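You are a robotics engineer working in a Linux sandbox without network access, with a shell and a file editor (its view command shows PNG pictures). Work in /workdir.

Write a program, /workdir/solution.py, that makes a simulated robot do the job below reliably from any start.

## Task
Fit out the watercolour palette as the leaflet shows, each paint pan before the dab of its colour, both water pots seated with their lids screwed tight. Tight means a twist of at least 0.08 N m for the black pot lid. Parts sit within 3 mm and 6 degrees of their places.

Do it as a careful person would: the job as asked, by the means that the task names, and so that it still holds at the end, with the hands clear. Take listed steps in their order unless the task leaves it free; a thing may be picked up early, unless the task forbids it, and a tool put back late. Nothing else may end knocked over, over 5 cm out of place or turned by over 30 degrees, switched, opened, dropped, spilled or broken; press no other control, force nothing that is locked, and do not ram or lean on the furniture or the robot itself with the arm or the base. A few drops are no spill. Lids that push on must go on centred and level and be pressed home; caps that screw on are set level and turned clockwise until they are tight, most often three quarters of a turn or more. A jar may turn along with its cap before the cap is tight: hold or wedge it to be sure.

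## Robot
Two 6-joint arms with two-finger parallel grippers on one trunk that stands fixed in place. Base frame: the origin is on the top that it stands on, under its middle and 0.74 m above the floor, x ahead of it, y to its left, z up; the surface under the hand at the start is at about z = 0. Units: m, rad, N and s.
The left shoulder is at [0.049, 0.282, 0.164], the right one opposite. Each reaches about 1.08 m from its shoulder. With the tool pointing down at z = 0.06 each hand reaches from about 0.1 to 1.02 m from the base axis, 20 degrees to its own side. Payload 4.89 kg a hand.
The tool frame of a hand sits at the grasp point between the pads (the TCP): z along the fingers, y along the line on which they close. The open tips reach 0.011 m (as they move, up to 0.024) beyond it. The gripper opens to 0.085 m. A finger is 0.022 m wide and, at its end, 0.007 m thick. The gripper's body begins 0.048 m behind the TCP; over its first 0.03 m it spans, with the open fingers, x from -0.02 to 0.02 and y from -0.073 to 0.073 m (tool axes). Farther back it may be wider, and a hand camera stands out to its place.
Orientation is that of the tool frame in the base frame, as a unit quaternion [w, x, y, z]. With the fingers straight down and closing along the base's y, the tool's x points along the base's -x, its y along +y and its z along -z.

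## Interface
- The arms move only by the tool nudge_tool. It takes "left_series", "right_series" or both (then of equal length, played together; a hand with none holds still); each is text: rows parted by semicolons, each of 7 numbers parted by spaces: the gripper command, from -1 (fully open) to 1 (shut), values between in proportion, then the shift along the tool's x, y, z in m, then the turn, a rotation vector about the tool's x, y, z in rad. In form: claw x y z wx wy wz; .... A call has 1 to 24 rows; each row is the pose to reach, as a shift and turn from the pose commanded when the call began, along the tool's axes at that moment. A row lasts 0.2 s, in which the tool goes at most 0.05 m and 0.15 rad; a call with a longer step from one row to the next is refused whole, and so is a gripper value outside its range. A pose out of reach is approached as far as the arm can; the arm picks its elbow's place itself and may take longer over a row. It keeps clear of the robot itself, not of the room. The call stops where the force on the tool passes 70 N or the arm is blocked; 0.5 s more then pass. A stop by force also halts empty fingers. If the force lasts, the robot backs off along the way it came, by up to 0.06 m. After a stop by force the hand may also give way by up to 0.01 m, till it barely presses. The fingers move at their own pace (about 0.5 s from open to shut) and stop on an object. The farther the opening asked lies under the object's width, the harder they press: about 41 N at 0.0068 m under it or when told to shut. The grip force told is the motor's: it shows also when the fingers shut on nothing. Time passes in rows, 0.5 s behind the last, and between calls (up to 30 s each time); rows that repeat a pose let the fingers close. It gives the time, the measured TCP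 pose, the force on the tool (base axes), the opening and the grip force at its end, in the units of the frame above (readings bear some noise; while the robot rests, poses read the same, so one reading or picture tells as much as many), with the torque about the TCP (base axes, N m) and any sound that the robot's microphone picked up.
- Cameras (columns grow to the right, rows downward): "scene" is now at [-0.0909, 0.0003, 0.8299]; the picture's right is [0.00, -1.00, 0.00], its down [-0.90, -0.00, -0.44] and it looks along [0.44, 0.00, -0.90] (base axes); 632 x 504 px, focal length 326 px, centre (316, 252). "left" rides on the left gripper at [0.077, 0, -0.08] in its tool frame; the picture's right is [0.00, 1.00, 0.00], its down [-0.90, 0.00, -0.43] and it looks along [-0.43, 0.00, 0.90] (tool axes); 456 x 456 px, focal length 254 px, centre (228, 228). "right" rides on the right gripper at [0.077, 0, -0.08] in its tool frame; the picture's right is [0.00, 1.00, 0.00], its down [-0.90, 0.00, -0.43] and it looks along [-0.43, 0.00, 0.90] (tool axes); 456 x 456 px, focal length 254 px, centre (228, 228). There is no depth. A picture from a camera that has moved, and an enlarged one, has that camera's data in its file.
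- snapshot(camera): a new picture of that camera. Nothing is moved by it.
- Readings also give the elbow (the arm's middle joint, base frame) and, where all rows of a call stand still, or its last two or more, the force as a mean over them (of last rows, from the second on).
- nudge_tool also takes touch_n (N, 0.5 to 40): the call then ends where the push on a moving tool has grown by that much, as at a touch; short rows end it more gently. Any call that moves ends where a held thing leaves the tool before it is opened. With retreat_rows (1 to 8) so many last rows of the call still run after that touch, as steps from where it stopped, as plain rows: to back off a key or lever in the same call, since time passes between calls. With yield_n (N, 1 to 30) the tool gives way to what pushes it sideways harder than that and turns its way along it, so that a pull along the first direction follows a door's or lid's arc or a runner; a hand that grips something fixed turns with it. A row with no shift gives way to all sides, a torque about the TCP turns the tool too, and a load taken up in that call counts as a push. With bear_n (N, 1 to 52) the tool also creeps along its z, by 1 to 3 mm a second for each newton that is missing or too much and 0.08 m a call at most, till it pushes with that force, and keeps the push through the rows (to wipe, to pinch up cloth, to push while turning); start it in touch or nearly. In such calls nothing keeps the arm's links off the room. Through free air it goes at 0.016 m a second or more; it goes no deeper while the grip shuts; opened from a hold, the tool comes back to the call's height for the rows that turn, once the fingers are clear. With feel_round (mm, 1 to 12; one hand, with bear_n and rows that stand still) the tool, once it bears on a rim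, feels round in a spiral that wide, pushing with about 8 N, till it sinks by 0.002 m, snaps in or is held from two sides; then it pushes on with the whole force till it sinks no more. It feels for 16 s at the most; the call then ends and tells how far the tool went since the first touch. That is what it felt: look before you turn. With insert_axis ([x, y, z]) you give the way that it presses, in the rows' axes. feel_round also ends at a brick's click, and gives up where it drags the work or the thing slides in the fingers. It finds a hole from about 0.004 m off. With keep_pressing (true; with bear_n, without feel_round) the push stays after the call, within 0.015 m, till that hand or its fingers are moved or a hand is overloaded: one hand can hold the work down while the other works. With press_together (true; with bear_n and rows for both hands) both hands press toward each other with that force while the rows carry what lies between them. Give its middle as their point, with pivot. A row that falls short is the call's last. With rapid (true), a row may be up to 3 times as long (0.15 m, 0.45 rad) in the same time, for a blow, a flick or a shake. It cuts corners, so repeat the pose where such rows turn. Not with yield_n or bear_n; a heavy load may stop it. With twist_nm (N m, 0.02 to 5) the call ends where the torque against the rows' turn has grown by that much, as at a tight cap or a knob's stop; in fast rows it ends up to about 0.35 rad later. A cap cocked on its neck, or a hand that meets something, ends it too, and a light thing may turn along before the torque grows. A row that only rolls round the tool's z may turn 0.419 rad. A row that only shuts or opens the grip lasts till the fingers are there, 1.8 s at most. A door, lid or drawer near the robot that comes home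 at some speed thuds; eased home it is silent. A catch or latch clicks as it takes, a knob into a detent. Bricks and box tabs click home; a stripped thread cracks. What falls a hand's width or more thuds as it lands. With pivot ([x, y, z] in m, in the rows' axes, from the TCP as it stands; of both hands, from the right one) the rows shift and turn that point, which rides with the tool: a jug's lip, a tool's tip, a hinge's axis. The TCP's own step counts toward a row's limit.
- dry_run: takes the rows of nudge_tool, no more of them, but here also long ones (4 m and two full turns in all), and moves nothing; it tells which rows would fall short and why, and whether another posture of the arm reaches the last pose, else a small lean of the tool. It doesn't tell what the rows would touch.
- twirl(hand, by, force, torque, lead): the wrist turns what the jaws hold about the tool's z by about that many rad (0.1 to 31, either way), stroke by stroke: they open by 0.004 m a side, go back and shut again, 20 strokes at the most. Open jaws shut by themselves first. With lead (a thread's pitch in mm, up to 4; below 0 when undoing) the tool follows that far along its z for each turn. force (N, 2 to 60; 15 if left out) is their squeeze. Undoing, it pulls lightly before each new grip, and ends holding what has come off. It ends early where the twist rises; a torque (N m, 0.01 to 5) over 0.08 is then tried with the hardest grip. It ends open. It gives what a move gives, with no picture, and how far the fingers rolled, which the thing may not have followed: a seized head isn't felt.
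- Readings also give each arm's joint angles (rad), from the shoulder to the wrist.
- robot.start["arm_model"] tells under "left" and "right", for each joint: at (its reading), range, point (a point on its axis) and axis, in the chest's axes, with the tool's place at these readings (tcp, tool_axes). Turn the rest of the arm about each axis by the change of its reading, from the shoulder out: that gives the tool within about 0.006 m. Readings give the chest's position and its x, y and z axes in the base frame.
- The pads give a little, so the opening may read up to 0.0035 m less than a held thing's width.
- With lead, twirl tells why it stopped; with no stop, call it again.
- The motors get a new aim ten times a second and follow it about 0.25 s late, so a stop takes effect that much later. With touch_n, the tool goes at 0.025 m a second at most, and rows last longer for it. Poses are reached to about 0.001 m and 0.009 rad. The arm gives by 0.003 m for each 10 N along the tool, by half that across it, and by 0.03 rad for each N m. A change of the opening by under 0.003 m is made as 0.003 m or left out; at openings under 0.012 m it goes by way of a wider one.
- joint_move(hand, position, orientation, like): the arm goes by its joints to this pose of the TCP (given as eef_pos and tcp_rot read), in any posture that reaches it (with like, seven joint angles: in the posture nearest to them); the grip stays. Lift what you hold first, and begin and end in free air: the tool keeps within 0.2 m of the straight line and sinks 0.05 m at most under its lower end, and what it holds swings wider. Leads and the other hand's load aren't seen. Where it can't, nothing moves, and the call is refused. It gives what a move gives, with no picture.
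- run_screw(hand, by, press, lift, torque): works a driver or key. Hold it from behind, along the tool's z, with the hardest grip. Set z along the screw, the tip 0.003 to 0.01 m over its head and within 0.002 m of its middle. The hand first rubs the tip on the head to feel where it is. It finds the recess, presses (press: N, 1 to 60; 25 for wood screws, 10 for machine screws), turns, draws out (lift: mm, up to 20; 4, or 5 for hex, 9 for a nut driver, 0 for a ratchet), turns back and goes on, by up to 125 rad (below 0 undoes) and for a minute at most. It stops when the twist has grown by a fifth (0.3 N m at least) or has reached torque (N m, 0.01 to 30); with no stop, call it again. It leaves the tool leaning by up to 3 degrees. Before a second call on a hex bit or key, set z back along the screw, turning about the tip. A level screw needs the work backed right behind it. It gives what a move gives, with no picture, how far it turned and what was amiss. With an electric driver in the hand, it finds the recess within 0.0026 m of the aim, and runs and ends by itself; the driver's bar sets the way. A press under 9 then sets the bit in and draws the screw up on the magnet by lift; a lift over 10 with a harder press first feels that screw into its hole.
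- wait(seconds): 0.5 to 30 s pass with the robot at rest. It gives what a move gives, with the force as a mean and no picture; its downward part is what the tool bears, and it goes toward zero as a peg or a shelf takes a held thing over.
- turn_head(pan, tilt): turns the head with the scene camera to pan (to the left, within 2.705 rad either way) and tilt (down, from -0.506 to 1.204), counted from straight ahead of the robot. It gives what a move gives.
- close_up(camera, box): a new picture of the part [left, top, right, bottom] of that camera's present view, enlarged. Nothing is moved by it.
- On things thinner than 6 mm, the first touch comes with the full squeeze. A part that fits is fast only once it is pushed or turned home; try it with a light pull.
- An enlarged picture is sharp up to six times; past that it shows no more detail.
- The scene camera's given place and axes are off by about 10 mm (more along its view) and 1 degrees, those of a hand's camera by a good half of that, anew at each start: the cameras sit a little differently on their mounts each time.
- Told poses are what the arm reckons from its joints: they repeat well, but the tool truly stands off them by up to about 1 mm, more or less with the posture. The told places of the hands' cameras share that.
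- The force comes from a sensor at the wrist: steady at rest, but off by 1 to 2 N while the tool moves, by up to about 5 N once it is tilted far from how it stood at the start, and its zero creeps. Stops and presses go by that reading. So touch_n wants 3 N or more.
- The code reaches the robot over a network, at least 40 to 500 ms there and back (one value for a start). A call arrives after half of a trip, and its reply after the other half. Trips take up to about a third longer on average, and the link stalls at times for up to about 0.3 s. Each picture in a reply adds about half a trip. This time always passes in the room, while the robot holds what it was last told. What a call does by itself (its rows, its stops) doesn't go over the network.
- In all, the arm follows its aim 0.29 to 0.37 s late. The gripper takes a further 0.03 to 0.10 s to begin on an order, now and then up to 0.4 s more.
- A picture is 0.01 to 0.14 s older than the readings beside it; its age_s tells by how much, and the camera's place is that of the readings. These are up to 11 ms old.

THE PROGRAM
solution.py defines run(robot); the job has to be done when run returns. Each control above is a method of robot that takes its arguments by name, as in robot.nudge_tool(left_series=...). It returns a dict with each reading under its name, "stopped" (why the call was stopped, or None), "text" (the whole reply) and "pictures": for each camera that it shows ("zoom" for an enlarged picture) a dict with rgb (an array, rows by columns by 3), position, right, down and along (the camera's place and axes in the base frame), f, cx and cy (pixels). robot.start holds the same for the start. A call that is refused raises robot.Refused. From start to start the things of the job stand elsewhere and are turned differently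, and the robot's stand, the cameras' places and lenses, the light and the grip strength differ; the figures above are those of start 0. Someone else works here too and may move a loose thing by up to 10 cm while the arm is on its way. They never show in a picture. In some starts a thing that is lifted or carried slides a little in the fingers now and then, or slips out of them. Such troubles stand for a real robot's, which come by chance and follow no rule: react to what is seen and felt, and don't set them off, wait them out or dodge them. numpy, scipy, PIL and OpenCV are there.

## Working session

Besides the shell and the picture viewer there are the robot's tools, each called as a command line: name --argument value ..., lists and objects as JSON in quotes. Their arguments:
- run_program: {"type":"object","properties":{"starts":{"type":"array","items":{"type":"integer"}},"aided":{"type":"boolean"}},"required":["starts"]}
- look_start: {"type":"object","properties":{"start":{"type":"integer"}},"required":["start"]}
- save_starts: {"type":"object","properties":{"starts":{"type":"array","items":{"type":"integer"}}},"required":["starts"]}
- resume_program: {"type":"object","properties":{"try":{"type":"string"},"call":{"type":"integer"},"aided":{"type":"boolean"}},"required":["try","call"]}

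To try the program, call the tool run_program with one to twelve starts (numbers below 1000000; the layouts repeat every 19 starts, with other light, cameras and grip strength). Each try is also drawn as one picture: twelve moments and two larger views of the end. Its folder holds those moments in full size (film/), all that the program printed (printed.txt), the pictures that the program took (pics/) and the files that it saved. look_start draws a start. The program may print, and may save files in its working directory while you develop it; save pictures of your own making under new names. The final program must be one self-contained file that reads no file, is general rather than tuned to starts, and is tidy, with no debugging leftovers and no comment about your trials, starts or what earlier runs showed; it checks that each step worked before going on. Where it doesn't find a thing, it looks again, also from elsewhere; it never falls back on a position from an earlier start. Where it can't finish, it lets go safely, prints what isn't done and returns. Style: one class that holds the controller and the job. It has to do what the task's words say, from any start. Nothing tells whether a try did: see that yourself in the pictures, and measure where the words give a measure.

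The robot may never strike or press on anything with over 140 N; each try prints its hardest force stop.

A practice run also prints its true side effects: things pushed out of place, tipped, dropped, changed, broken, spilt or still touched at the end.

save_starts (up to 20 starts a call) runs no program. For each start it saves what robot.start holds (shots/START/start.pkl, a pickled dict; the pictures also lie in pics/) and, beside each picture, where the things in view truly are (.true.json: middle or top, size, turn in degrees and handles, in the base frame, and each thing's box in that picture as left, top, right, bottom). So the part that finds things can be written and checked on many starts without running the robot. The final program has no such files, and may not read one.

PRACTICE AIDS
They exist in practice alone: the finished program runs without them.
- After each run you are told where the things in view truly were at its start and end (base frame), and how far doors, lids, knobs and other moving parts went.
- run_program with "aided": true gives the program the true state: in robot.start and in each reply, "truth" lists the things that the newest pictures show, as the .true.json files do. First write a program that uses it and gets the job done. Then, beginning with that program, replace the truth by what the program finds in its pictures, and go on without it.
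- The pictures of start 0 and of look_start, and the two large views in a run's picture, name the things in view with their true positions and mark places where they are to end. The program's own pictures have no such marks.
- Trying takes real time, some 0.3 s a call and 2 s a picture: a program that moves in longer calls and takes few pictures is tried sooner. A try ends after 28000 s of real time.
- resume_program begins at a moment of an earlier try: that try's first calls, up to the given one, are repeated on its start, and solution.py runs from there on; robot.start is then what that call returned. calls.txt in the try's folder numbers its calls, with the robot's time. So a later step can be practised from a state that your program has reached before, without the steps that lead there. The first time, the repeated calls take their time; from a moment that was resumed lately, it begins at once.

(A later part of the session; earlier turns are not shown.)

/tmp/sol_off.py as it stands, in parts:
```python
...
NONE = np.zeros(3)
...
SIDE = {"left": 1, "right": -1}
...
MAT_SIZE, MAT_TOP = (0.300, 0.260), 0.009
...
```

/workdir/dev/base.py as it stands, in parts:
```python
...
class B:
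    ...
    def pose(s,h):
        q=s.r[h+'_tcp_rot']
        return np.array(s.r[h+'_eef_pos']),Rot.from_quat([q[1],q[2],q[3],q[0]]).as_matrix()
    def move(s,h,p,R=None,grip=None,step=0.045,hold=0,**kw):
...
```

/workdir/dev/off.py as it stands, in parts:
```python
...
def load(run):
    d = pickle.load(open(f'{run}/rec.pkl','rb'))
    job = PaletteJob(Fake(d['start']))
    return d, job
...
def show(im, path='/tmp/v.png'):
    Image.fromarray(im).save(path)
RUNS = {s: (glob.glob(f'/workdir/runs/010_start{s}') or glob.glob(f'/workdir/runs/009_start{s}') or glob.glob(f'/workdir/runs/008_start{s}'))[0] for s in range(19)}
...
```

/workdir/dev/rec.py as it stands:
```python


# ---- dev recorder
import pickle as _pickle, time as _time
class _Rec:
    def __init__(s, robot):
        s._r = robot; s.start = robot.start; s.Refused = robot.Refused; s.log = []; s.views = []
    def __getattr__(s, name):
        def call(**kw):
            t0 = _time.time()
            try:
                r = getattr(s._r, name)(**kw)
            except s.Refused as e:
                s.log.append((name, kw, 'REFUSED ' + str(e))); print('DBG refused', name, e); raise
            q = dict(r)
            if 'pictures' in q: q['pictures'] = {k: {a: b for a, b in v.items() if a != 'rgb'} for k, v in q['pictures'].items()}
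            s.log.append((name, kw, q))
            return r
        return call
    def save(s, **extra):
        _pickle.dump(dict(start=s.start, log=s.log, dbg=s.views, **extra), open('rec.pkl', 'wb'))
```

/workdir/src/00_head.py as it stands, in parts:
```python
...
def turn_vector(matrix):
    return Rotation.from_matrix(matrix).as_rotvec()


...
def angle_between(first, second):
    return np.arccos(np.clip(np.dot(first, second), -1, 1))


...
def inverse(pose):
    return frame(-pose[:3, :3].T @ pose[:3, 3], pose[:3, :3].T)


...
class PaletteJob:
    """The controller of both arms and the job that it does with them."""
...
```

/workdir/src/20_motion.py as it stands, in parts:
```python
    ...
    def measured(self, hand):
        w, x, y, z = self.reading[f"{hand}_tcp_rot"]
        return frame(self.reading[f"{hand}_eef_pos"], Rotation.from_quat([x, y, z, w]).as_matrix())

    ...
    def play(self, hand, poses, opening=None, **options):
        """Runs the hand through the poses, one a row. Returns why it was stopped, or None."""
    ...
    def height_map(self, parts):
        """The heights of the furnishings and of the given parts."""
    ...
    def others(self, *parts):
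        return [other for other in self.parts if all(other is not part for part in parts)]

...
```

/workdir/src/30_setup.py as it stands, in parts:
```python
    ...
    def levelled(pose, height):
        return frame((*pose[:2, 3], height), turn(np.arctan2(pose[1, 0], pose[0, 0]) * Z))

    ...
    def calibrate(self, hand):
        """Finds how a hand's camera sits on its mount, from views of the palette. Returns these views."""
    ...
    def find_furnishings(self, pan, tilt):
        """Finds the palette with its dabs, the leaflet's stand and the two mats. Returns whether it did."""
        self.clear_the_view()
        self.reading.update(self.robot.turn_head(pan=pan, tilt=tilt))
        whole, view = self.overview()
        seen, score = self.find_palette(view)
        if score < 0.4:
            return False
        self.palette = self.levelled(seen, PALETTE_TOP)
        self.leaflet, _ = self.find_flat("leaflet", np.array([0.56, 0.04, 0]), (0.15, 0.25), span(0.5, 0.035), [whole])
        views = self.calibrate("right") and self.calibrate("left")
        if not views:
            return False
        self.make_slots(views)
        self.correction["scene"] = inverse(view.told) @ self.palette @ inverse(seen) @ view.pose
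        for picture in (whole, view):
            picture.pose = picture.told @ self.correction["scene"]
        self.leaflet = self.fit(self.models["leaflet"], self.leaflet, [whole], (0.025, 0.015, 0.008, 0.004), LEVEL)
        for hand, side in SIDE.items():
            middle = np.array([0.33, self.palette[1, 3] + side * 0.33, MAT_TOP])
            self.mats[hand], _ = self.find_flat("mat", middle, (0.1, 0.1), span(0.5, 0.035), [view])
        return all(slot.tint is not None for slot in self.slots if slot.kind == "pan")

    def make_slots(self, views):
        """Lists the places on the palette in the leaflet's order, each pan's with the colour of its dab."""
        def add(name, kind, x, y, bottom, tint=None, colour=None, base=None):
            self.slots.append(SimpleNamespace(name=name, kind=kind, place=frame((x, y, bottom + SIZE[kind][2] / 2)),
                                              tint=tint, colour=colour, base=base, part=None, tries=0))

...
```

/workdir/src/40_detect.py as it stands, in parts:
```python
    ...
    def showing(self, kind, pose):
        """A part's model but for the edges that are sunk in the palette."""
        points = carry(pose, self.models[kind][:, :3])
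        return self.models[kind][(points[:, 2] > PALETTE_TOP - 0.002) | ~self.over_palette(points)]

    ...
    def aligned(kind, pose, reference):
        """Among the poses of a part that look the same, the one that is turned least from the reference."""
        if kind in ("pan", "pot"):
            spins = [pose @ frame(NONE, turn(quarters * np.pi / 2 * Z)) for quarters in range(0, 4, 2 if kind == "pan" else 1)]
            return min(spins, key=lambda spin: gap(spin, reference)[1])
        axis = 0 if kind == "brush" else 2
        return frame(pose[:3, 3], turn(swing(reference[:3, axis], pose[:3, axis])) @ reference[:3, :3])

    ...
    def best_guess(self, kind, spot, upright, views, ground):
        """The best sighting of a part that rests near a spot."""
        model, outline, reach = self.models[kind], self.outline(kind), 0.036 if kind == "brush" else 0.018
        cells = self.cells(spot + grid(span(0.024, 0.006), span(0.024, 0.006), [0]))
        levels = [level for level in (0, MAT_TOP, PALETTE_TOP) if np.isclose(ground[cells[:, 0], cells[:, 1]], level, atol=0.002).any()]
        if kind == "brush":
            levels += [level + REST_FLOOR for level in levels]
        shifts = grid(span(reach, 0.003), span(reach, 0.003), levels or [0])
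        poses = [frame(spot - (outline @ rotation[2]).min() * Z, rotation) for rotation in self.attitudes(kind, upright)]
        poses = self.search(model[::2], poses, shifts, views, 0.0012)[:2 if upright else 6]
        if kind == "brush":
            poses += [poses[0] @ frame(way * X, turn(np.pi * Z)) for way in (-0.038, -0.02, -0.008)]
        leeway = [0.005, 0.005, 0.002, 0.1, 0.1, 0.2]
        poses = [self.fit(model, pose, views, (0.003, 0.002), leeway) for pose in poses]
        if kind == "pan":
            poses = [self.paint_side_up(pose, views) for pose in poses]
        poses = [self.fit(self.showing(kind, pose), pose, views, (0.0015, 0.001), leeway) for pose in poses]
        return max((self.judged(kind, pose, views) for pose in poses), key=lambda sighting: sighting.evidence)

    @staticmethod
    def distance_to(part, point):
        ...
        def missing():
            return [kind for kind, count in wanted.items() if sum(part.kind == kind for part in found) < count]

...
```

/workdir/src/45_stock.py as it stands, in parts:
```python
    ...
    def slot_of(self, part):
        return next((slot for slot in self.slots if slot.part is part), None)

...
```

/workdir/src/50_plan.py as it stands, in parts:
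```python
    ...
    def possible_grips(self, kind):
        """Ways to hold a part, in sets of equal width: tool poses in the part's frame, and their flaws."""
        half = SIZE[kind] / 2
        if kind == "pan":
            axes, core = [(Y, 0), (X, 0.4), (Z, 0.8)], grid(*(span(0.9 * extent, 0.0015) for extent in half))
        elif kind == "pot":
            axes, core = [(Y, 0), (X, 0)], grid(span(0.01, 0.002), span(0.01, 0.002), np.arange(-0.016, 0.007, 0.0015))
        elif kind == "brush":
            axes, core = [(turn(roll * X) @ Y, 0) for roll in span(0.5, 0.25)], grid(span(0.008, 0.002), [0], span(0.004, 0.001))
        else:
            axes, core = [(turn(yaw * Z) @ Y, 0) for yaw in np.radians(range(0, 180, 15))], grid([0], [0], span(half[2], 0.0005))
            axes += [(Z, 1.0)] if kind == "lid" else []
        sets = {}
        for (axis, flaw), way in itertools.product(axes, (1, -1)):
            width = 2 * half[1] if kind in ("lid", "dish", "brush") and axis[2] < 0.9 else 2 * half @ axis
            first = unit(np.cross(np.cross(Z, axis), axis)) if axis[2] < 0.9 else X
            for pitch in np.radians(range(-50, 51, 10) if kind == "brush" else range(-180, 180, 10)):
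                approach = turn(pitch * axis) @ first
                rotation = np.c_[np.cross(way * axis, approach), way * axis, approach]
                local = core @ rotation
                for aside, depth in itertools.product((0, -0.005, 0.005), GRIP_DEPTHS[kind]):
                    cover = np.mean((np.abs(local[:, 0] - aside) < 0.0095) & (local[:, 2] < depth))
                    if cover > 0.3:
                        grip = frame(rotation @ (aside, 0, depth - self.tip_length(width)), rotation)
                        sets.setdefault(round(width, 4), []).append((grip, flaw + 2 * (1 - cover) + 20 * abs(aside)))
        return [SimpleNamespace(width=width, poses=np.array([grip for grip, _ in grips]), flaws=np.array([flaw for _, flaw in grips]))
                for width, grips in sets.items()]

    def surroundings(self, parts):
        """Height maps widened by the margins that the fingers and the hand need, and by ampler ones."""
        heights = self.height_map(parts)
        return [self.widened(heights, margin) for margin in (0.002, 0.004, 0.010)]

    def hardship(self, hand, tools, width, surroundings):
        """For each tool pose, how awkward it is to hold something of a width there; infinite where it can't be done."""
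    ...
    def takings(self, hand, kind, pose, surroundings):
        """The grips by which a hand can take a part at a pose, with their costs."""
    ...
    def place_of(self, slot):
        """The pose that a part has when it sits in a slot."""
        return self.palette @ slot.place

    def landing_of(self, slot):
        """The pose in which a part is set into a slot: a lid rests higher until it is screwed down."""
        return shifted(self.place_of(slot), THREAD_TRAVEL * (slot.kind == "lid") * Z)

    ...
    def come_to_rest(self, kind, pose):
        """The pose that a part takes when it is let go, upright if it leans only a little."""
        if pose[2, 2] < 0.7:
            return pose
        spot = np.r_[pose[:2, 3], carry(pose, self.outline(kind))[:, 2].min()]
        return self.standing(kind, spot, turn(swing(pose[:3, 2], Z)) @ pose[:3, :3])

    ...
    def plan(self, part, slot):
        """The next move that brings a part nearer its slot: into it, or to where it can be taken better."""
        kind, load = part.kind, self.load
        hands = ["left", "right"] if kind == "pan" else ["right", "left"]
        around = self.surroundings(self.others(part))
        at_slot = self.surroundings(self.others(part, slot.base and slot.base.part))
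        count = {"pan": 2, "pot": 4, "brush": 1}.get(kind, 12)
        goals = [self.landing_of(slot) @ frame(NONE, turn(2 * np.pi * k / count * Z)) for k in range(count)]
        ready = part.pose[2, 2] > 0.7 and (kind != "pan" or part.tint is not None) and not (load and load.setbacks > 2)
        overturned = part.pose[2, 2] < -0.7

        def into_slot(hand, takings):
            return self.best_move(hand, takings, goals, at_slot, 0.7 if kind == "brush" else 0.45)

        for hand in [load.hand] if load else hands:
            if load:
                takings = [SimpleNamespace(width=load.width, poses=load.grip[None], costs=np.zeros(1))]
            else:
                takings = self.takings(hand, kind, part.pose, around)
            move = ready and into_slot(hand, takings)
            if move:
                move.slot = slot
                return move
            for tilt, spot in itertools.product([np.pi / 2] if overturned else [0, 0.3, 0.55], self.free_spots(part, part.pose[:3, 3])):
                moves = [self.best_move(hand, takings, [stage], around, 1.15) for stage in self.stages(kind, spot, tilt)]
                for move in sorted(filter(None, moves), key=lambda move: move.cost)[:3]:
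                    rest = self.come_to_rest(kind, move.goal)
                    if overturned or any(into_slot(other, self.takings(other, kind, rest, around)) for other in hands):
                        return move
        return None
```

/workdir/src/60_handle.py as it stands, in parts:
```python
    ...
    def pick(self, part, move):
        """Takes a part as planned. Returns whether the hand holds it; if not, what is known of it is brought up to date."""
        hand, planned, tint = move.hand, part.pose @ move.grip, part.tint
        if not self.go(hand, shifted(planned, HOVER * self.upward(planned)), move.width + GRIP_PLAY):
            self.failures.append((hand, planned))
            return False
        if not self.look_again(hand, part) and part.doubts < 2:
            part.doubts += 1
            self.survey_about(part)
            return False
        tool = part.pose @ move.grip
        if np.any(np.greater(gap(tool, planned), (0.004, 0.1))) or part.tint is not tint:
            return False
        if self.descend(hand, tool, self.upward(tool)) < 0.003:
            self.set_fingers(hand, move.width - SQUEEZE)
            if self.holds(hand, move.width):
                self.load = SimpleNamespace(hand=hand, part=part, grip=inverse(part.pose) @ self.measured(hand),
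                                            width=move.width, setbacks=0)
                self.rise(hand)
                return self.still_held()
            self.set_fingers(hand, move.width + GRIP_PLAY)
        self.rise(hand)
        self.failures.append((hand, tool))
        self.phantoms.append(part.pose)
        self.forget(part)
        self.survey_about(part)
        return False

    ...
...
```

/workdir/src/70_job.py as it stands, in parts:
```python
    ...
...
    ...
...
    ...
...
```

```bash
                        return hand, starts[best]
        return None

    @staticmethod
    def rolled(tool, angle):
        return tool @ frame(NONE, turn(angle * Z))

    def tighten(self, hand, zero):
        """Turns on in small steps while the twist rises. Returns whether it rose far enough."""
        for step in range(LAST_STEPS):
            self.play(hand, [self.rolled(self.aim[hand], LAST_STEP)] * 2)
            twist = self.reading[f"{hand}_ft_torque"][2] - zero
            if twist > TIGHT_TWIST:
                return True
            if step > 2 and twist < 0.035:
                break
        return False

    def screw(self, lid, slot):
        """Screws down a lid that rests on its pot. Returns whether it is down and tight; if not, it is left loose."""
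        found = self.plan_stroke(lid, slot)
        if not found:
            return False
        (hand, start), width = found, SIZE["lid"][0]
        self.settle(hand)
        first, tight = start[2, 3], False
        for _ in range(int(1.6 * THREAD_TRAVEL / THREAD_PITCH * 2 * np.pi / STROKE) + 1):
            if self.descend(hand, start, Z) > 0.003:
                break
            zero = self.reading[f"{hand}_ft_torque"][2]
            self.set_fingers(hand, width - SQUEEZE)
            if not self.holds(hand, width):
                break
            level = self.measured(hand)[2, 3]
            rows = [self.rolled(self.aim[hand], angle) for angle in np.arange(1, STROKE / STROKE_ROW + 1) * STROKE_ROW]
            stopped = self.play(hand, rows, bear_n=4, twist_nm=0.05)
            if stopped or self.reading[f"{hand}_ft_torque"][2] - zero > 0.05:
                tight = self.tighten(hand, zero)
            start = shifted(start, (self.measured(hand)[2, 3] - level) * Z)
            if tight:
                break
            self.set_fingers(hand, width + GRIP_PLAY)
            self.play(hand, self.straight(self.measured(hand), shifted(start, 0.001 * Z), 0.01))
            self.settle(hand)
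        done = tight and first - start[2, 3] > THREAD_TRAVEL - 0.002
        if not done and (tight or first - start[2, 3] > 0.001):
            self.unscrew(hand)
        self.set_fingers(hand, width + GRIP_PLAY)
        self.rise(hand)
        return done

    def unscrew(self, hand):
        turns = THREAD_TRAVEL / THREAD_PITCH + 0.2
        self.reading.update(self.robot.twirl(hand=hand, by=-2 * np.pi * turns, force=20, lead=-1000 * THREAD_PITCH))
        self.aim[hand] = self.measured(hand)
E
cat > src/70_job.py <<'E'

    # ------------------------------------------------------------------ the job

    def part_for(self, slot):
        """The loose part that belongs in a slot, or first of all a pan whose paint has yet to be seen."""
        loose = [part for part in self.parts if part.kind == slot.kind and part.colour == slot.colour and not self.slot_of(part)]
        if slot.kind != "pan" or not loose:
            return min(loose, key=lambda part: gap(part.pose, self.place_of(slot))[0], default=None)
        unseen = [part for part in loose if part.tint is None]
        if unseen and slot.tries < MOST_TRIES - 4:
            return unseen[0]
        empty = [other for other in self.slots if other.kind == "pan" and not other.part]
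        costs = [[1 if part.tint is None else np.sum((part.tint - other.tint) ** 2) for part in loose] for other in empty]
        return next((loose[column] for row, column in zip(*linear_sum_assignment(costs)) if empty[row] is slot), None)

    def advance(self, slot):
        """Takes the next step toward filling a slot."""
        if slot.kind in self.missing():
            self.search_table(slot.kind)
        part = self.load.part if self.load else self.part_for(slot)
        if part is None:
            slot.tries = MOST_TRIES
            return
        if not self.load and self.near(part.kind, part.pose, self.landing_of(slot), 1.5 if part.kind == "lid" else 1):
            if part.kind != "lid" or self.screw(part, slot):
                part.pose = self.aligned(part.kind, self.place_of(slot), part.pose)
                slot.part, self.failures = part, []
                return
        move = self.plan(part, slot)
        if move and (self.load or self.pick(part, move)):
            self.put(move)
        elif not move and self.load:
            self.let_go()
        elif not move:
            self.failures = []
            self.survey_about(part)

    def next_slot(self):
        """The first slot in the leaflet's order that is still to be filled."""
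        return next((slot for slot in self.slots
                     if not slot.part and slot.tries < MOST_TRIES and (not slot.base or slot.base.part)), None)

    def work(self):
        if not any(self.find_furnishings(pan, tilt) for pan, tilt in ((0, 1.1), (0.15, 1.0), (-0.15, 1.2))):
            self.slots = []
            return
        self.survey_mat("right", ("pot", "lid", "dish", "brush"))
        self.survey_mat("left", ("pan",))
        while self.next_slot():
            while slot := self.next_slot():
                slot.tries += 1
                self.advance(slot)
                if self.load and slot.tries >= MOST_TRIES:
                    self.let_go()
            self.survey(self.palette[:3, 3], 0.18)

    def finish(self):
        """Takes the hands clear and tells how far the job got."""
        if self.load:
            self.let_go()
        if not self.slots:
            print("Not done: the palette was not found.")
            return
        for hand in SIDE:
            if not self.parked[hand] and not self.park(hand):
                self.rise(hand)
        undone = [slot.name for slot in self.slots if not slot.part]
        print(f"Not done: {', '.join(undone)}." if undone else "The palette is fitted out.")


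def run(robot):
    job = PaletteJob(robot)
    try:
        job.work()
    except robot.Refused as refusal:
        print(f"The robot refused a call: {refusal}")
    job.finish()
E
cat src/*.py > /tmp/t.py && python -m pyflakes /tmp/t.py 2>&1 | head; python -c "import py_compile; py_compile.compile('/tmp/t.py', doraise=True)"; python --version
```

```text
python3.13: No module named pyflakes
Python 3.13.15
```

```bash
cd /workdir && python - <<'E'
def sub(path, old, new, count=1):
    s = open(path).read()
    assert old in s, (path, old)
    open(path, 'w').write(s.replace(old, new, count))
Hn='src/60_handle.py'
sub(Hn, '''SimpleNamespace(hand=hand, part=part, grip=inverse(part.pose) @ self.measured(hand),
                                            width=move.width, setbacks=0)''', '''SimpleNamespace(hand=hand, part=part, grip=move.grip, width=move.width, setbacks=0)''')
sub(Hn, '''            stopped = self.play(hand, rows, bear_n=4, twist_nm=0.05)
''', '''            stopped = self.play(hand, rows, bear_n=4, twist_nm=0.05)
            self.aim[hand] = self.measured(hand)
''')
sub('src/50_plan.py', '''THREAD_TRAVEL * (slot.kind == "lid") * Z)''', '''THREAD_TRAVEL * slot.loose * Z)''')
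sub('src/30_setup.py', '''base=base, part=None, tries=0))''', '''base=base, loose=kind == "lid", part=None, tries=0))''')
sub('src/30_setup.py', '''        views = self.calibrate("right") and self.calibrate("left")
        if not views:
            return False
        self.make_slots(views)
''', '''        self.make_slots(self.calibrate("left"))
        if any(slot.kind == "pan" and slot.tint is None for slot in self.slots) or not self.calibrate("right"):
            return False
''')
sub('src/30_setup.py', '''        return all(slot.tint is not None for slot in self.slots if slot.kind == "pan")
''', '''        return True
''')
sub('src/70_job.py', '''            if part.kind != "lid" or self.screw(part, slot):
                part.pose = self.aligned(part.kind, self.place_of(slot), part.pose)
                slot.part, self.failures = part, []
''', '''            if not slot.loose or self.screw(part, slot):
                part.pose = self.aligned(part.kind, self.place_of(slot), part.pose)
                slot.part, slot.loose, self.failures = part, False, []
''')
E
cat > dev/x2.py <<'E'


# ---- dev instrumentation
import functools as _ft, traceback as _tb
np.set_printoptions(suppress=True, precision=2, linewidth=220)
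_S = SimpleNamespace(views=[], sup=[], depth=0, cpu=_time.process_time())
def _log(job, text):
    print(f"{job.reading['t']:5.0f} #{len(job.robot.log)} {' ' * _S.depth}{text}")
def _keep(job, tag, items):
    for view in _S.views:
        im = np.clip(view.image, 0, 255).astype(np.uint8)
        job.robot.views.append(dict(tag=tag, call=view.call, items=items, rgb=cv2.imencode('.png', im)[1], clear=cv2.imencode('.png', view.clear.astype(np.uint8))[1],
                                    **{k: v for k, v in vars(view).items() if k not in ('image', 'fields', 'clear', 'call')}))
    _S.views = []
def _wrap(name):
    def deco(f):
        orig = getattr(PaletteJob, name)
        setattr(PaletteJob, name, lambda self, *a, **k: f(self, _ft.partial(orig, self), *a, **k))
    return deco
def _d(a, b, axes=np.eye(3)):
    return f"d{(a - b)[:3, 3] @ axes * 1000} r{np.degrees(turn_vector(a[:3, :3] @ b[:3, :3].T) @ axes).round(1)}"
def _p(part):
    return f"{part.kind}@{(part.pose[:3, 3] * 1000).round().astype(int)} tilt {np.degrees(angle_between(part.pose[:3, 2], Z)):.0f}"
@_wrap('photo')
def _(job, f, *a, **k):
    v = f(*a, **k); v.call = len(job.robot.log); _S.views.append(v); return v
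@_wrap('support')
def _(job, f, *a, **k):
    s = f(*a, **k); _S.sup.append((s.sum() / max(len(s), 25), len(s))); return s
@_wrap('find_palette')
def _(job, f, v):
    r = f(v); _log(job, f"find_palette {r[1]:.2f}"); return r
@_wrap('calibrate')
def _(job, f, hand):
    r = f(hand); _log(job, f"calibrate {hand} {len(r)}"); _keep(job, 'cal', [('palette', job.palette)]); return r
@_wrap('take_stock')
def _(job, f, views, middle, radius, kinds):
    before = list(job.parts); t = _time.process_time(); f(views, middle, radius, kinds)
    new = [p for p in job.parts if all(p is not q for q in before)]; gone = [q for q in before if all(p is not q for p in job.parts)]
    _log(job, f"STOCK {middle} r{radius:.2f} views {len(views)} cpu {_time.process_time() - t:.0f} gone {[_p(p) for p in gone]} new {len(new)} " +
         str([f'{_p(p)} ag {p.agreement:.2f} ev {p.evidence:.2f}' for p in new if len(new) < 5 or p.agreement < 0.8 or p.pose[2, 2] < 0.97]) + f" missing {job.missing()}")
    _keep(job, 'stock', [(p.kind, p.pose) for p in job.parts])
@_wrap('confirm')
def _(job, f, part, views):
    _S.sup = []; p0 = part.pose; slot = job.slot_of(part); f(part, views)
    if _S.sup and (_S.sup[-1][0] < 0.75 or gap(p0, part.pose)[0] > 0.002): _log(job, f"confirm {_p(part)} {slot and slot.name} ag {_S.sup[-1][0]:.2f} n {_S.sup[-1][1]} {_d(part.pose, p0)}")
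@_wrap('plan')
def _(job, f, part, slot):
    t = _time.process_time(); m = f(part, slot)
    lean = lambda T: np.degrees(angle_between(-T[:3, 2], Z))
    _log(job, f"PLAN {slot.name} try {slot.tries} {_p(part)} " + (f"{m.hand} cost {m.cost:.2f} w {m.width} lean {lean(part.pose @ m.grip):.0f}/{lean(m.goal @ m.grip):.0f} " + ('' if m.slot else f'STAGE {m.goal[:3, 3]} tilt {np.degrees(angle_between(m.goal[:3, 2], Z)):.0f}') if m else 'NONE') + (f" cpu {_time.process_time() - t:.1f}" if _time.process_time() - t > 1 else ''))
    return m
@_wrap('look_again')
def _(job, f, hand, part):
    _S.sup = []; p0 = part.pose; r = f(hand, part)
    _log(job, f"  again {'' if r else 'FAILED '}ag {max(s[0] for s in _S.sup):.2f} {_d(part.pose, p0)}"); _keep(job, 'again', [(part.kind, part.pose)]); return r
@_wrap('look_in_hand')
def _(job, f):
    _S.sup = []; g0 = job.load.grip; r = f()
    _log(job, f"  held {'' if r else 'FAILED '}ag {np.array([s[0] for s in _S.sup])} {_d(inverse(job.load.grip), inverse(g0))}")
    _keep(job, 'held', [(job.load.part.kind, _S.views[-1].tool @ inverse(job.load.grip))]); return r
@_wrap('follow_palette')
def _(job, f, hand, views):
    _S.sup = []; p0 = job.palette; r = f(hand, views)
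    _log(job, f"  palette {'' if r else 'FAILED '}ag {_S.sup[0][0]:.2f} n {_S.sup[0][1]} {_d(job.palette, p0)}")
    if job.load: _keep(job, 'palette', [('pockets', job.palette)])
    return r
@_wrap('press_in')
def _(job, f, hand, tool):
    f0 = np.array(job.reading[hand + '_force']); n = len(job.robot.log); r = f(hand, tool)
    _log(job, f"  press {'' if r else 'FAILED '}{_d(job.measured(hand), tool)} F {np.array(job.reading[hand + '_force']) - f0} calls {len(job.robot.log) - n}"); return r
@_wrap('play')
def _(job, f, hand, poses, opening=None, **k):
    r = f(hand, poses, opening, **k)
    if r and 'as much as was asked' not in r: _log(job, f"  STOP {r[:150]}")
    extra = [l for l in job.reading['text'].split('\n') if 'sound' in l or 'heard' in l]
    if extra: _log(job, f"  SOUND {extra}")
    return r
@_wrap('go')
def _(job, f, hand, goal, *a):
    r = f(hand, goal, *a)
    if not r: _log(job, f"  go FAILED {hand} {goal[:3, 3]} {goal[:3, 2]}")
    return r
@_wrap('pick')
def _(job, f, part, move):
    r = f(part, move)
    if not r: _log(job, f"  pick FAILED")
    return r
@_wrap('holds')
def _(job, f, hand, width):
    r = f(hand, width)
    if not r: _log(job, f"  holds FAILED {width} {job.reading[hand + '_gripper_width']} at {job.measured(hand)[:3, 3] * 1000}")
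    return r
@_wrap('tighten')
def _(job, f, hand, zero):
    n = len(job.robot.log); r = f(hand, zero)
    _log(job, f"  tighten {r} zero {zero} {[q[hand + '_ft_torque'][2] for _, _, q in job.robot.log[n - 1:]]}"); return r
@_wrap('screw')
def _(job, f, lid, slot):
    n = len(job.robot.log); r = f(lid, slot)
    _log(job, f"  screw {'' if r else 'FAILED '}" + str([(round(q['right_eef_pos'][2] * 1000, 1), q['right_force'], q['right_ft_torque'][2]) for _, kw, q in job.robot.log[n:] if 'bear_n' in kw])); return r

def run(robot):
    rec = _Rec(robot); job = PaletteJob(rec)
    try:
        job.work()
        job.finish()
    except Exception:
        print(_tb.format_exc())
    finally:
        print('cpu', round(_time.process_time() - _S.cpu), 'tries', [s.tries for s in job.slots])
        rec.save(mats=job.mats, palette=job.palette, leaflet=job.leaflet, correction=job.correction, slots=job.slots, parts=job.parts, cradles=job.cradles)
E
cat > dev/build.sh <<'E'
#!/bin/bash
cd /workdir
if [ "$1" = final ]; then cat src/*.py > solution.py; else cat src/*.py dev/rec.py dev/x2.py $2 > solution.py; fi
python -c "import py_compile; py_compile.compile('solution.py', doraise=True)" && wc -l solution.py
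E
chmod +x dev/build.sh
cat > dev/p1.py <<'E'
# offline: plan the whole job on surveyed layouts
exec(open('/workdir/dev/off.py').read())
names='yellow orange red pink purple blue teal green beige brown grey black'.split()
for s in map(int, sys.argv[1:]):
    d, job = load(RUNS[s]); r = pickle.load(open(f'/tmp/found{s}.pkl','rb'))
    job.palette, job.leaflet, job.mats = d['palette'], d['leaflet'], r['mats']
    job.make_slots([]); job.parts = r['found']['left'] + r['found']['right']
    job.cradles = [job.levelled(p.pose, MAT_TOP) for p in job.parts if p.kind=='brush']
    for p in job.parts:
        if p.pose[2,2] < 0.7: p.tint = None
    line = f'{s}:'; t0=time.time()
    for k, slot in enumerate(job.slots):
        part = [p for p in job.parts if p.name.startswith(names[k])][0] if k<12 else job.part_for(slot)
        for tries in range(4):
            m = job.plan(part, slot)
            if not m: line += f' [{slot.name} NONE {part.pose[:3,3]}]'; break
            lean = lambda T: np.degrees(angle_between(-T[:3, 2], Z))
            if not m.slot or m.cost > 1.6 or lean(m.goal @ m.grip) > 8: line += f" [{slot.name} {m.hand[0]} c{m.cost:.1f} w{m.width*1000:.0f} lean {lean(part.pose @ m.grip):.0f}/{lean(m.goal @ m.grip):.0f}{'' if m.slot else ' STAGE tilt %.0f' % np.degrees(angle_between(m.goal[:3,2],Z))}]"
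            part.pose = job.come_to_rest(part.kind, m.goal)
            if part.kind=='pan': part.tint = np.ones(3)
            if m.slot: break
        part.pose = job.place_of(slot); slot.part = part
    print(line, f'{time.time()-t0:.0f}s', flush=True)
E
export OMP_NUM_THREADS=1 OPENBLAS_NUM_THREADS=1; (python dev/p1.py 0 1 2 3 4 5 6 7 8 9 > /tmp/a.txt 2>&1 &  python dev/p1.py 10 11 12 13 14 15 16 17 18 > /tmp/b.txt 2>&1; wait); cat /tmp/a.txt /tmp/b.txt
```

```text
0: [paint pan 5 l c1.2 w32 lean 10/10] [paint pan 9 l c1.4 w32 lean 60/13 STAGE tilt 17] [paint pan 11 l c1.4 w32 lean 30/30 STAGE tilt 0] [paint pan 12 l c1.4 w32 lean 35/10] [red brush r c0.1 w12 lean 12/14] 2s
1: [paint pan 2 NONE [0.406  0.1431 0.0108]] [paint pan 3 l c1.7 w32 lean 20/20] [red brush r c0.1 w12 lean 12/14] 6s
2: [paint pan 10 l c1.2 w32 lean 10/10] [paint pan 11 l c1.7 w32 lean 20/38 STAGE tilt 32] [paint pan 12 l c1.2 w32 lean 9/10] [red brush r c0.2 w12 lean 18/14] [blue brush r c0.1 w12 lean 10/10] 3s
3: [paint pan 3 l c1.3 w32 lean 3/30 STAGE tilt 0] [paint pan 8 l c2.4 w21 lean 24/40 STAGE tilt 0] [lid of water pot 1 r c0.6 w37 lean 14/10] [red brush r c0.1 w12 lean 14/14] [blue brush r c0.1 w12 lean 10/10] 2s
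4: [paint pan 11 l c2.0 w32 lean 27/40 STAGE tilt 0] [blue brush r c0.1 w12 lean 9/14] 2s
5: [paint pan 6 l c2.5 w32 lean 27/60 STAGE tilt 0] [paint pan 6 l c1.2 w32 lean 10/10] [paint pan 11 l c2.6 w32 lean 29/60 STAGE tilt 0] [red brush r c0.1 w12 lean 13/14] [blue brush r c0.1 w12 lean 10/10] [mixing dish 1 r c1.1 w50 lean 20/20] 2s
6: [paint pan 4 l c1.2 w32 lean 10/10] [paint pan 8 l c1.3 w32 lean 10/10] [paint pan 9 l c2.0 w32 lean 59/30 STAGE tilt 0] [red brush r c0.1 w12 lean 10/10] 1s
7: [paint pan 9 l c1.3 w32 lean 23/30 STAGE tilt 0] [paint pan 11 l c1.2 w32 lean 9/10] [red brush r c0.1 w12 lean 10/10] 2s
8: [paint pan 6 l c1.7 w32 lean 20/20] [paint pan 7 l c2.0 w32 lean 1/58 STAGE tilt 32] [paint pan 8 l c1.7 w21 lean 20/20 STAGE tilt 0] [paint pan 10 l c1.4 w32 lean 30/30 STAGE tilt 0] [water pot 2 r c1.3 w36 lean 20/20] [red brush r c0.1 w12 lean 10/14] 4s
9: [paint pan 5 l c1.4 w32 lean 30/30 STAGE tilt 0] [paint pan 6 l c1.8 w32 lean 30/40 STAGE tilt 0] [paint pan 10 l c1.6 w21 lean 10/10 STAGE tilt 0] [red brush r c0.1 w12 lean 16/14] 2s
10: [paint pan 1 l c1.3 w32 lean 10/10] [paint pan 7 l c1.7 w21 lean 1/0] [lid of water pot 1 r c0.6 w37 lean 16/10] 2s
11: [paint pan 5 l c1.2 w32 lean 9/10] [paint pan 6 l c1.5 w32 lean 30/30 STAGE tilt 0] [blue brush r c0.1 w12 lean 12/10] 1s
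12: [paint pan 3 l c1.3 w32 lean 10/10] [paint pan 4 l c1.6 w21 lean 20/10 STAGE tilt 0] [paint pan 12 l c1.7 w32 lean 22/20] [water pot 1 r c1.2 w36 lean 7/10] [red brush r c0.1 w12 lean 11/10] 1s
13: [paint pan 7 l c3.2 w32 lean 61/60 STAGE tilt 0] [paint pan 8 l c1.7 w21 lean 19/20 STAGE tilt 0] [red brush r c0.1 w12 lean 14/14] 2s
14: [paint pan 2 l c3.0 w32 lean 30/60 STAGE tilt 0] [paint pan 7 l c1.7 w32 lean 20/20] [paint pan 12 l c1.9 w32 lean 1/58 STAGE tilt 32] [water pot 2 r c1.2 w36 lean 10/10] [red brush r c0.1 w12 lean 10/10] 3s
15: [paint pan 3 l c1.8 w32 lean 29/30 STAGE tilt 0] [paint pan 6 l c1.2 w32 lean 10/10] [paint pan 7 l c1.6 w32 lean 29/30 STAGE tilt 0] [paint pan 8 l c1.6 w21 lean 10/10 STAGE tilt 0] [paint pan 9 l c1.3 w32 lean 28/10] [paint pan 10 l c1.2 w32 lean 10/10] [paint pan 12 l c1.2 w32 lean 10/10] [red brush r c0.1 w12 lean 10/10] 2s
16: [paint pan 5 l c1.2 w32 lean 9/10] [paint pan 6 l c1.2 w32 lean 10/10] [paint pan 10 l c1.7 w32 lean 20/20] [paint pan 11 l c1.2 w32 lean 10/10] [water pot 2 r c1.3 w36 lean 18/20] 1s
17: [paint pan 3 l c2.0 w32 lean 60/30 STAGE tilt 0] [paint pan 4 l c1.7 w21 lean 20/20 STAGE tilt 0] [paint pan 7 l c1.3 w32 lean 10/10] [red brush r c0.1 w12 lean 13/14] [blue brush r c0.1 w12 lean 13/14] 2s
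18: [paint pan 5 l c1.2 w32 lean 10/10] [paint pan 6 l c1.3 w32 lean 10/10] [red brush r c0.1 w12 lean 13/14] 1s
```

```bash
cd /workdir && export OMP_NUM_THREADS=1 OPENBLAS_NUM_THREADS=1 && cat > dev/p2.py <<'E'
exec(open('/workdir/dev/off.py').read())
s=1
d, job = load(RUNS[s]); r = pickle.load(open(f'/tmp/found{s}.pkl','rb'))
job.palette, job.leaflet, job.mats = d['palette'], d['leaflet'], r['mats']
job.make_slots([]); job.parts = r['found']['left'] + r['found']['right']
part=[p for p in job.parts if p.name.startswith('orange')][0]
print(part.pose)
h=job.height_map(job.parts)
im=cv2.applyColorMap(np.clip(h/0.05*255,0,255).astype(np.uint8), cv2.COLORMAP_JET)[::-1,::-1,::-1][150:480,150:600]
show(cv2.resize(im,None,fx=2.5,fy=2.5,interpolation=cv2.INTER_NEAREST))
around=job.surroundings(job.others(part))
for hand in SIDE:
    for g in job.takings(hand,'pan',part.pose,around):
        t=part.pose@g.poses
        print(hand,g.width,len(g.poses), sorted(set(np.degrees(np.arccos(-g.poses[:,2,2])).round().astype(int).tolist())), sorted(set(np.degrees(np.arccos(-t[:,2,2])).round().astype(int).tolist())))
E
python dev/p2.py
```

```text
[[-0.0061 -0.9778  0.2095  0.406 ]
 [ 0.0161 -0.2096 -0.9777  0.1431]
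 [ 0.9999 -0.0025  0.017   0.0108]
 [ 0.      0.      0.      1.    ]]
left 0.032 0 [] []
left 0.021 0 [] []
left 0.015 0 [] []
right 0.032 0 [] []
right 0.021 0 [] []
right 0.015 0 [] []
```

View /tmp/v.png

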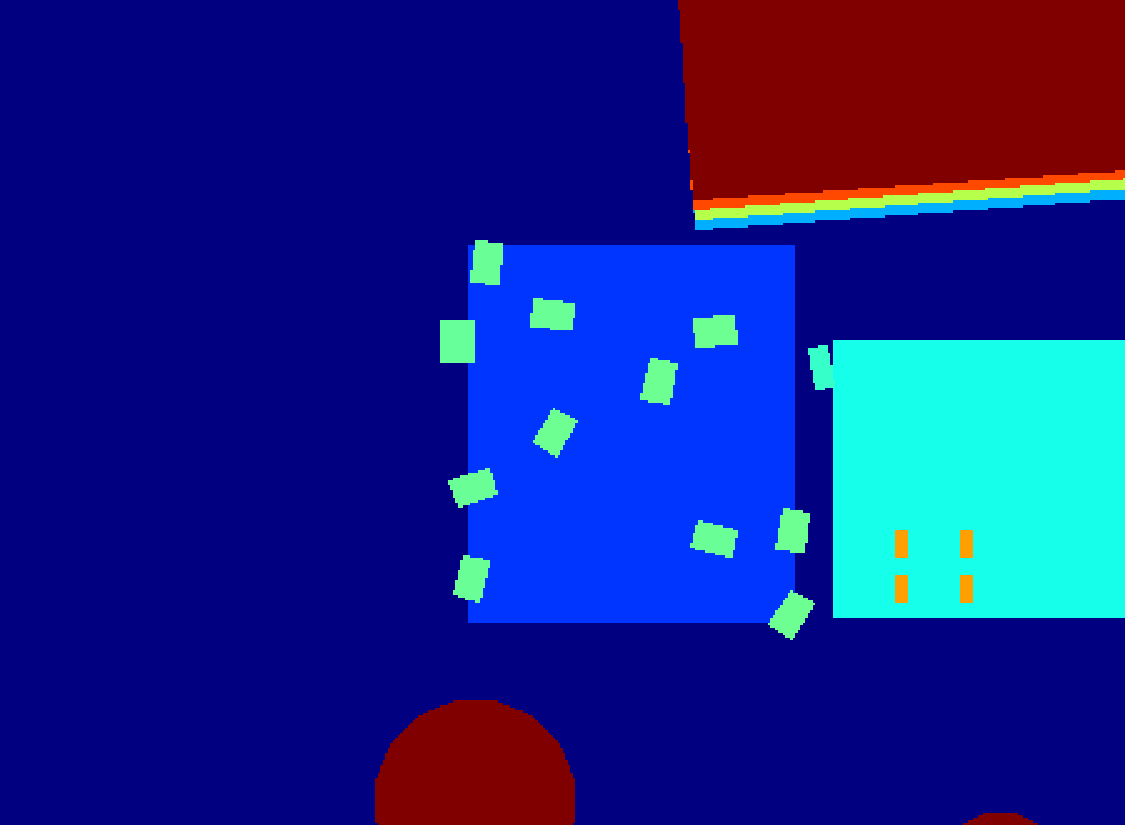

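```bash
cd /workdir && export OMP_NUM_THREADS=1 OPENBLAS_NUM_THREADS=1 && cat > dev/ed.py <<'E'
def sub(path, old, new, count=1):
    path = '/workdir/src/' + path
    s = open(path).read()
    assert old in s, (path, old)
    open(path, 'w').write(s.replace(old, new, count))
E
python - <<'E'
exec(open('/workdir/dev/ed.py').read())
sub('50_plan.py', '''        sets = {}
''', '''        sets, asides = {}, (0, -0.005, 0.005, -0.0085, 0.0085, -0.012, 0.012) if kind == "pan" else (0, -0.005, 0.005)
''')
sub('50_plan.py', 'itertools.product((0, -0.005, 0.005), GRIP_DEPTHS[kind])', 'itertools.product(asides, GRIP_DEPTHS[kind])')
sub('50_plan.py', 'if cover > 0.3:', 'if cover > (0.3 if abs(aside) < 0.006 else 0.15):')
sub('40_detect.py', '''        poses = [self.fit(self.showing(kind, pose), pose, views, (0.0015, 0.001), leeway) for pose in poses]
''', '''        poses = [self.fit(self.showing(kind, pose), pose, views, (0.0015, 0.001), leeway) for pose in poses]
        if kind == "brush":
            poses = [self.aligned(kind, pose, self.levelled(pose, 0)) for pose in poses]
''')
E
sed -i 's/^        if p.pose\[2,2\] < 0.7: p.tint = None/&\n        if p.kind=="brush": p.pose = job.aligned("brush", p.pose, job.levelled(p.pose,0))/' dev/p1.py
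python dev/p2.py | tail -6; python dev/p1.py 1 13 3; dev/build.sh
```

```text
left 0.032 10 [70, 80, 90] [1, 9, 19]
left 0.021 0 [] []
left 0.015 0 [] []
right 0.032 10 [70, 80, 90] [1, 9, 19]
right 0.021 0 [] []
right 0.015 0 [] []
1: [paint pan 2 NONE [0.406  0.1431 0.0108]] [paint pan 3 l c1.7 w32 lean 20/20] [red brush r c0.1 w12 lean 14/14] [blue brush r c0.1 w12 lean 10/10] 7s
13: [paint pan 7 l c3.2 w32 lean 61/60 STAGE tilt 0] [paint pan 8 l c1.7 w21 lean 19/20 STAGE tilt 0] [red brush r c0.1 w12 lean 14/14] [blue brush r c0.1 w12 lean 10/10] 3s
3: [paint pan 3 l c1.3 w32 lean 3/30 STAGE tilt 0] [paint pan 8 l c2.4 w21 lean 24/40 STAGE tilt 0] [lid of water pot 1 r c0.6 w37 lean 14/10] [red brush r c0.1 w12 lean 14/14] [blue brush r c0.1 w12 lean 10/10] 2s
1689 solution.py
```

```bash
cd /workdir && export OMP_NUM_THREADS=1 OPENBLAS_NUM_THREADS=1 && python - <<'E'
exec(open('/workdir/dev/ed.py').read())
sub('50_plan.py', '''        overturned = part.pose[2, 2] < -0.7
''', '''        tilts = [0, 0.3, 0.55] * int(part.pose[2, 2] > -0.7) + [np.pi / 2] * int(part.pose[2, 2] < 0.7)
''')
sub('50_plan.py', 'itertools.product([np.pi / 2] if overturned else [0, 0.3, 0.55], self.free_spots', 'itertools.product(tilts, self.free_spots')
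sub('50_plan.py', 'if overturned or any(', 'if rest[2, 2] < 0.7 or any(')
E
cat > dev/p3.py <<'E'
exec(open('/workdir/dev/off.py').read())
s=3
d, job = load(RUNS[s]); r = pickle.load(open(f'/tmp/found{s}.pkl','rb'))
job.palette, job.leaflet, job.mats = d['palette'], d['leaflet'], r['mats']
job.make_slots([]); job.parts = r['found']['left'] + r['found']['right']
job.cradles = [job.levelled(p.pose, MAT_TOP) for p in job.parts if p.kind=='brush']
part=[p for p in job.parts if p.colour=='red'][0]
part.pose = job.aligned("brush", part.pose, job.levelled(part.pose,0)); print(part.pose)
around=job.surroundings(job.others(part))
g=job.takings('right','brush',part.pose,around)[0]
for k in np.argsort(g.costs)[:12]: print(g.costs[k], g.poses[k][:3,2], g.poses[k][:3,3], job.hardship('right', (job.place_of(job.slots[16])@g.poses[k])[None], 0.012, around))
E
python dev/p3.py; python dev/p1.py 1
```

```text
[[-0.0045  1.     -0.      0.2128]
 [-1.     -0.0045 -0.0032 -0.3097]
 [-0.0032 -0.      1.      0.0227]
 [ 0.      0.      0.      1.    ]]
0.05257414738075006 [ 0.     -0.2474 -0.9689] [0.     0.0045 0.0174] [0.1889]
0.05258283194177821 [ 0.     -0.2474 -0.9689] [0.     0.0051 0.0199] [0.189]
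0.059518704900396804 [ 0.     -0.2474 -0.9689] [0.     0.0051 0.0199] [0.0703]
0.0595287042428462 [ 0.     -0.2474 -0.9689] [0.     0.0045 0.0174] [0.0704]
0.06199484170632316 [-0.1736 -0.2436 -0.9542] [0.0031 0.0044 0.0172] [0.2117]
0.06744369445186152 [ 0.1736 -0.2436 -0.9542] [-0.0031  0.0044  0.0172] [0.0983]
0.07329459223380433 [ 0.1736 -0.2436 -0.9542] [-0.0031  0.0044  0.0172] [0.2272]
0.07413827086799141 [ 0.342   0.     -0.9397] [-0.0062  0.      0.0169] [0.1287]
0.07423265986528993 [ 0.342   0.     -0.9397] [-0.0053  0.      0.0146] [0.1287]
0.08304773110715699 [-0.1736 -0.2436 -0.9542] [0.0031 0.0044 0.0172] [0.1021]
0.09750736872937471 [ 0.342   0.     -0.9397] [-0.0053  0.      0.0146] [0.2524]
0.0976604197237104 [ 0.342   0.     -0.9397] [-0.0062  0.      0.0169] [0.2525]
1: [paint pan 2 l c1.9 w32 lean 1/0 STAGE tilt 90] [paint pan 2 l c1.3 w32 lean 40/33 STAGE tilt 17] [paint pan 3 l c1.7 w32 lean 20/20] [red brush r c0.1 w12 lean 14/14] [blue brush r c0.1 w12 lean 10/10] 6s
```

```bash
cd /workdir && dev/build.sh
```

```text
1689 solution.py
```

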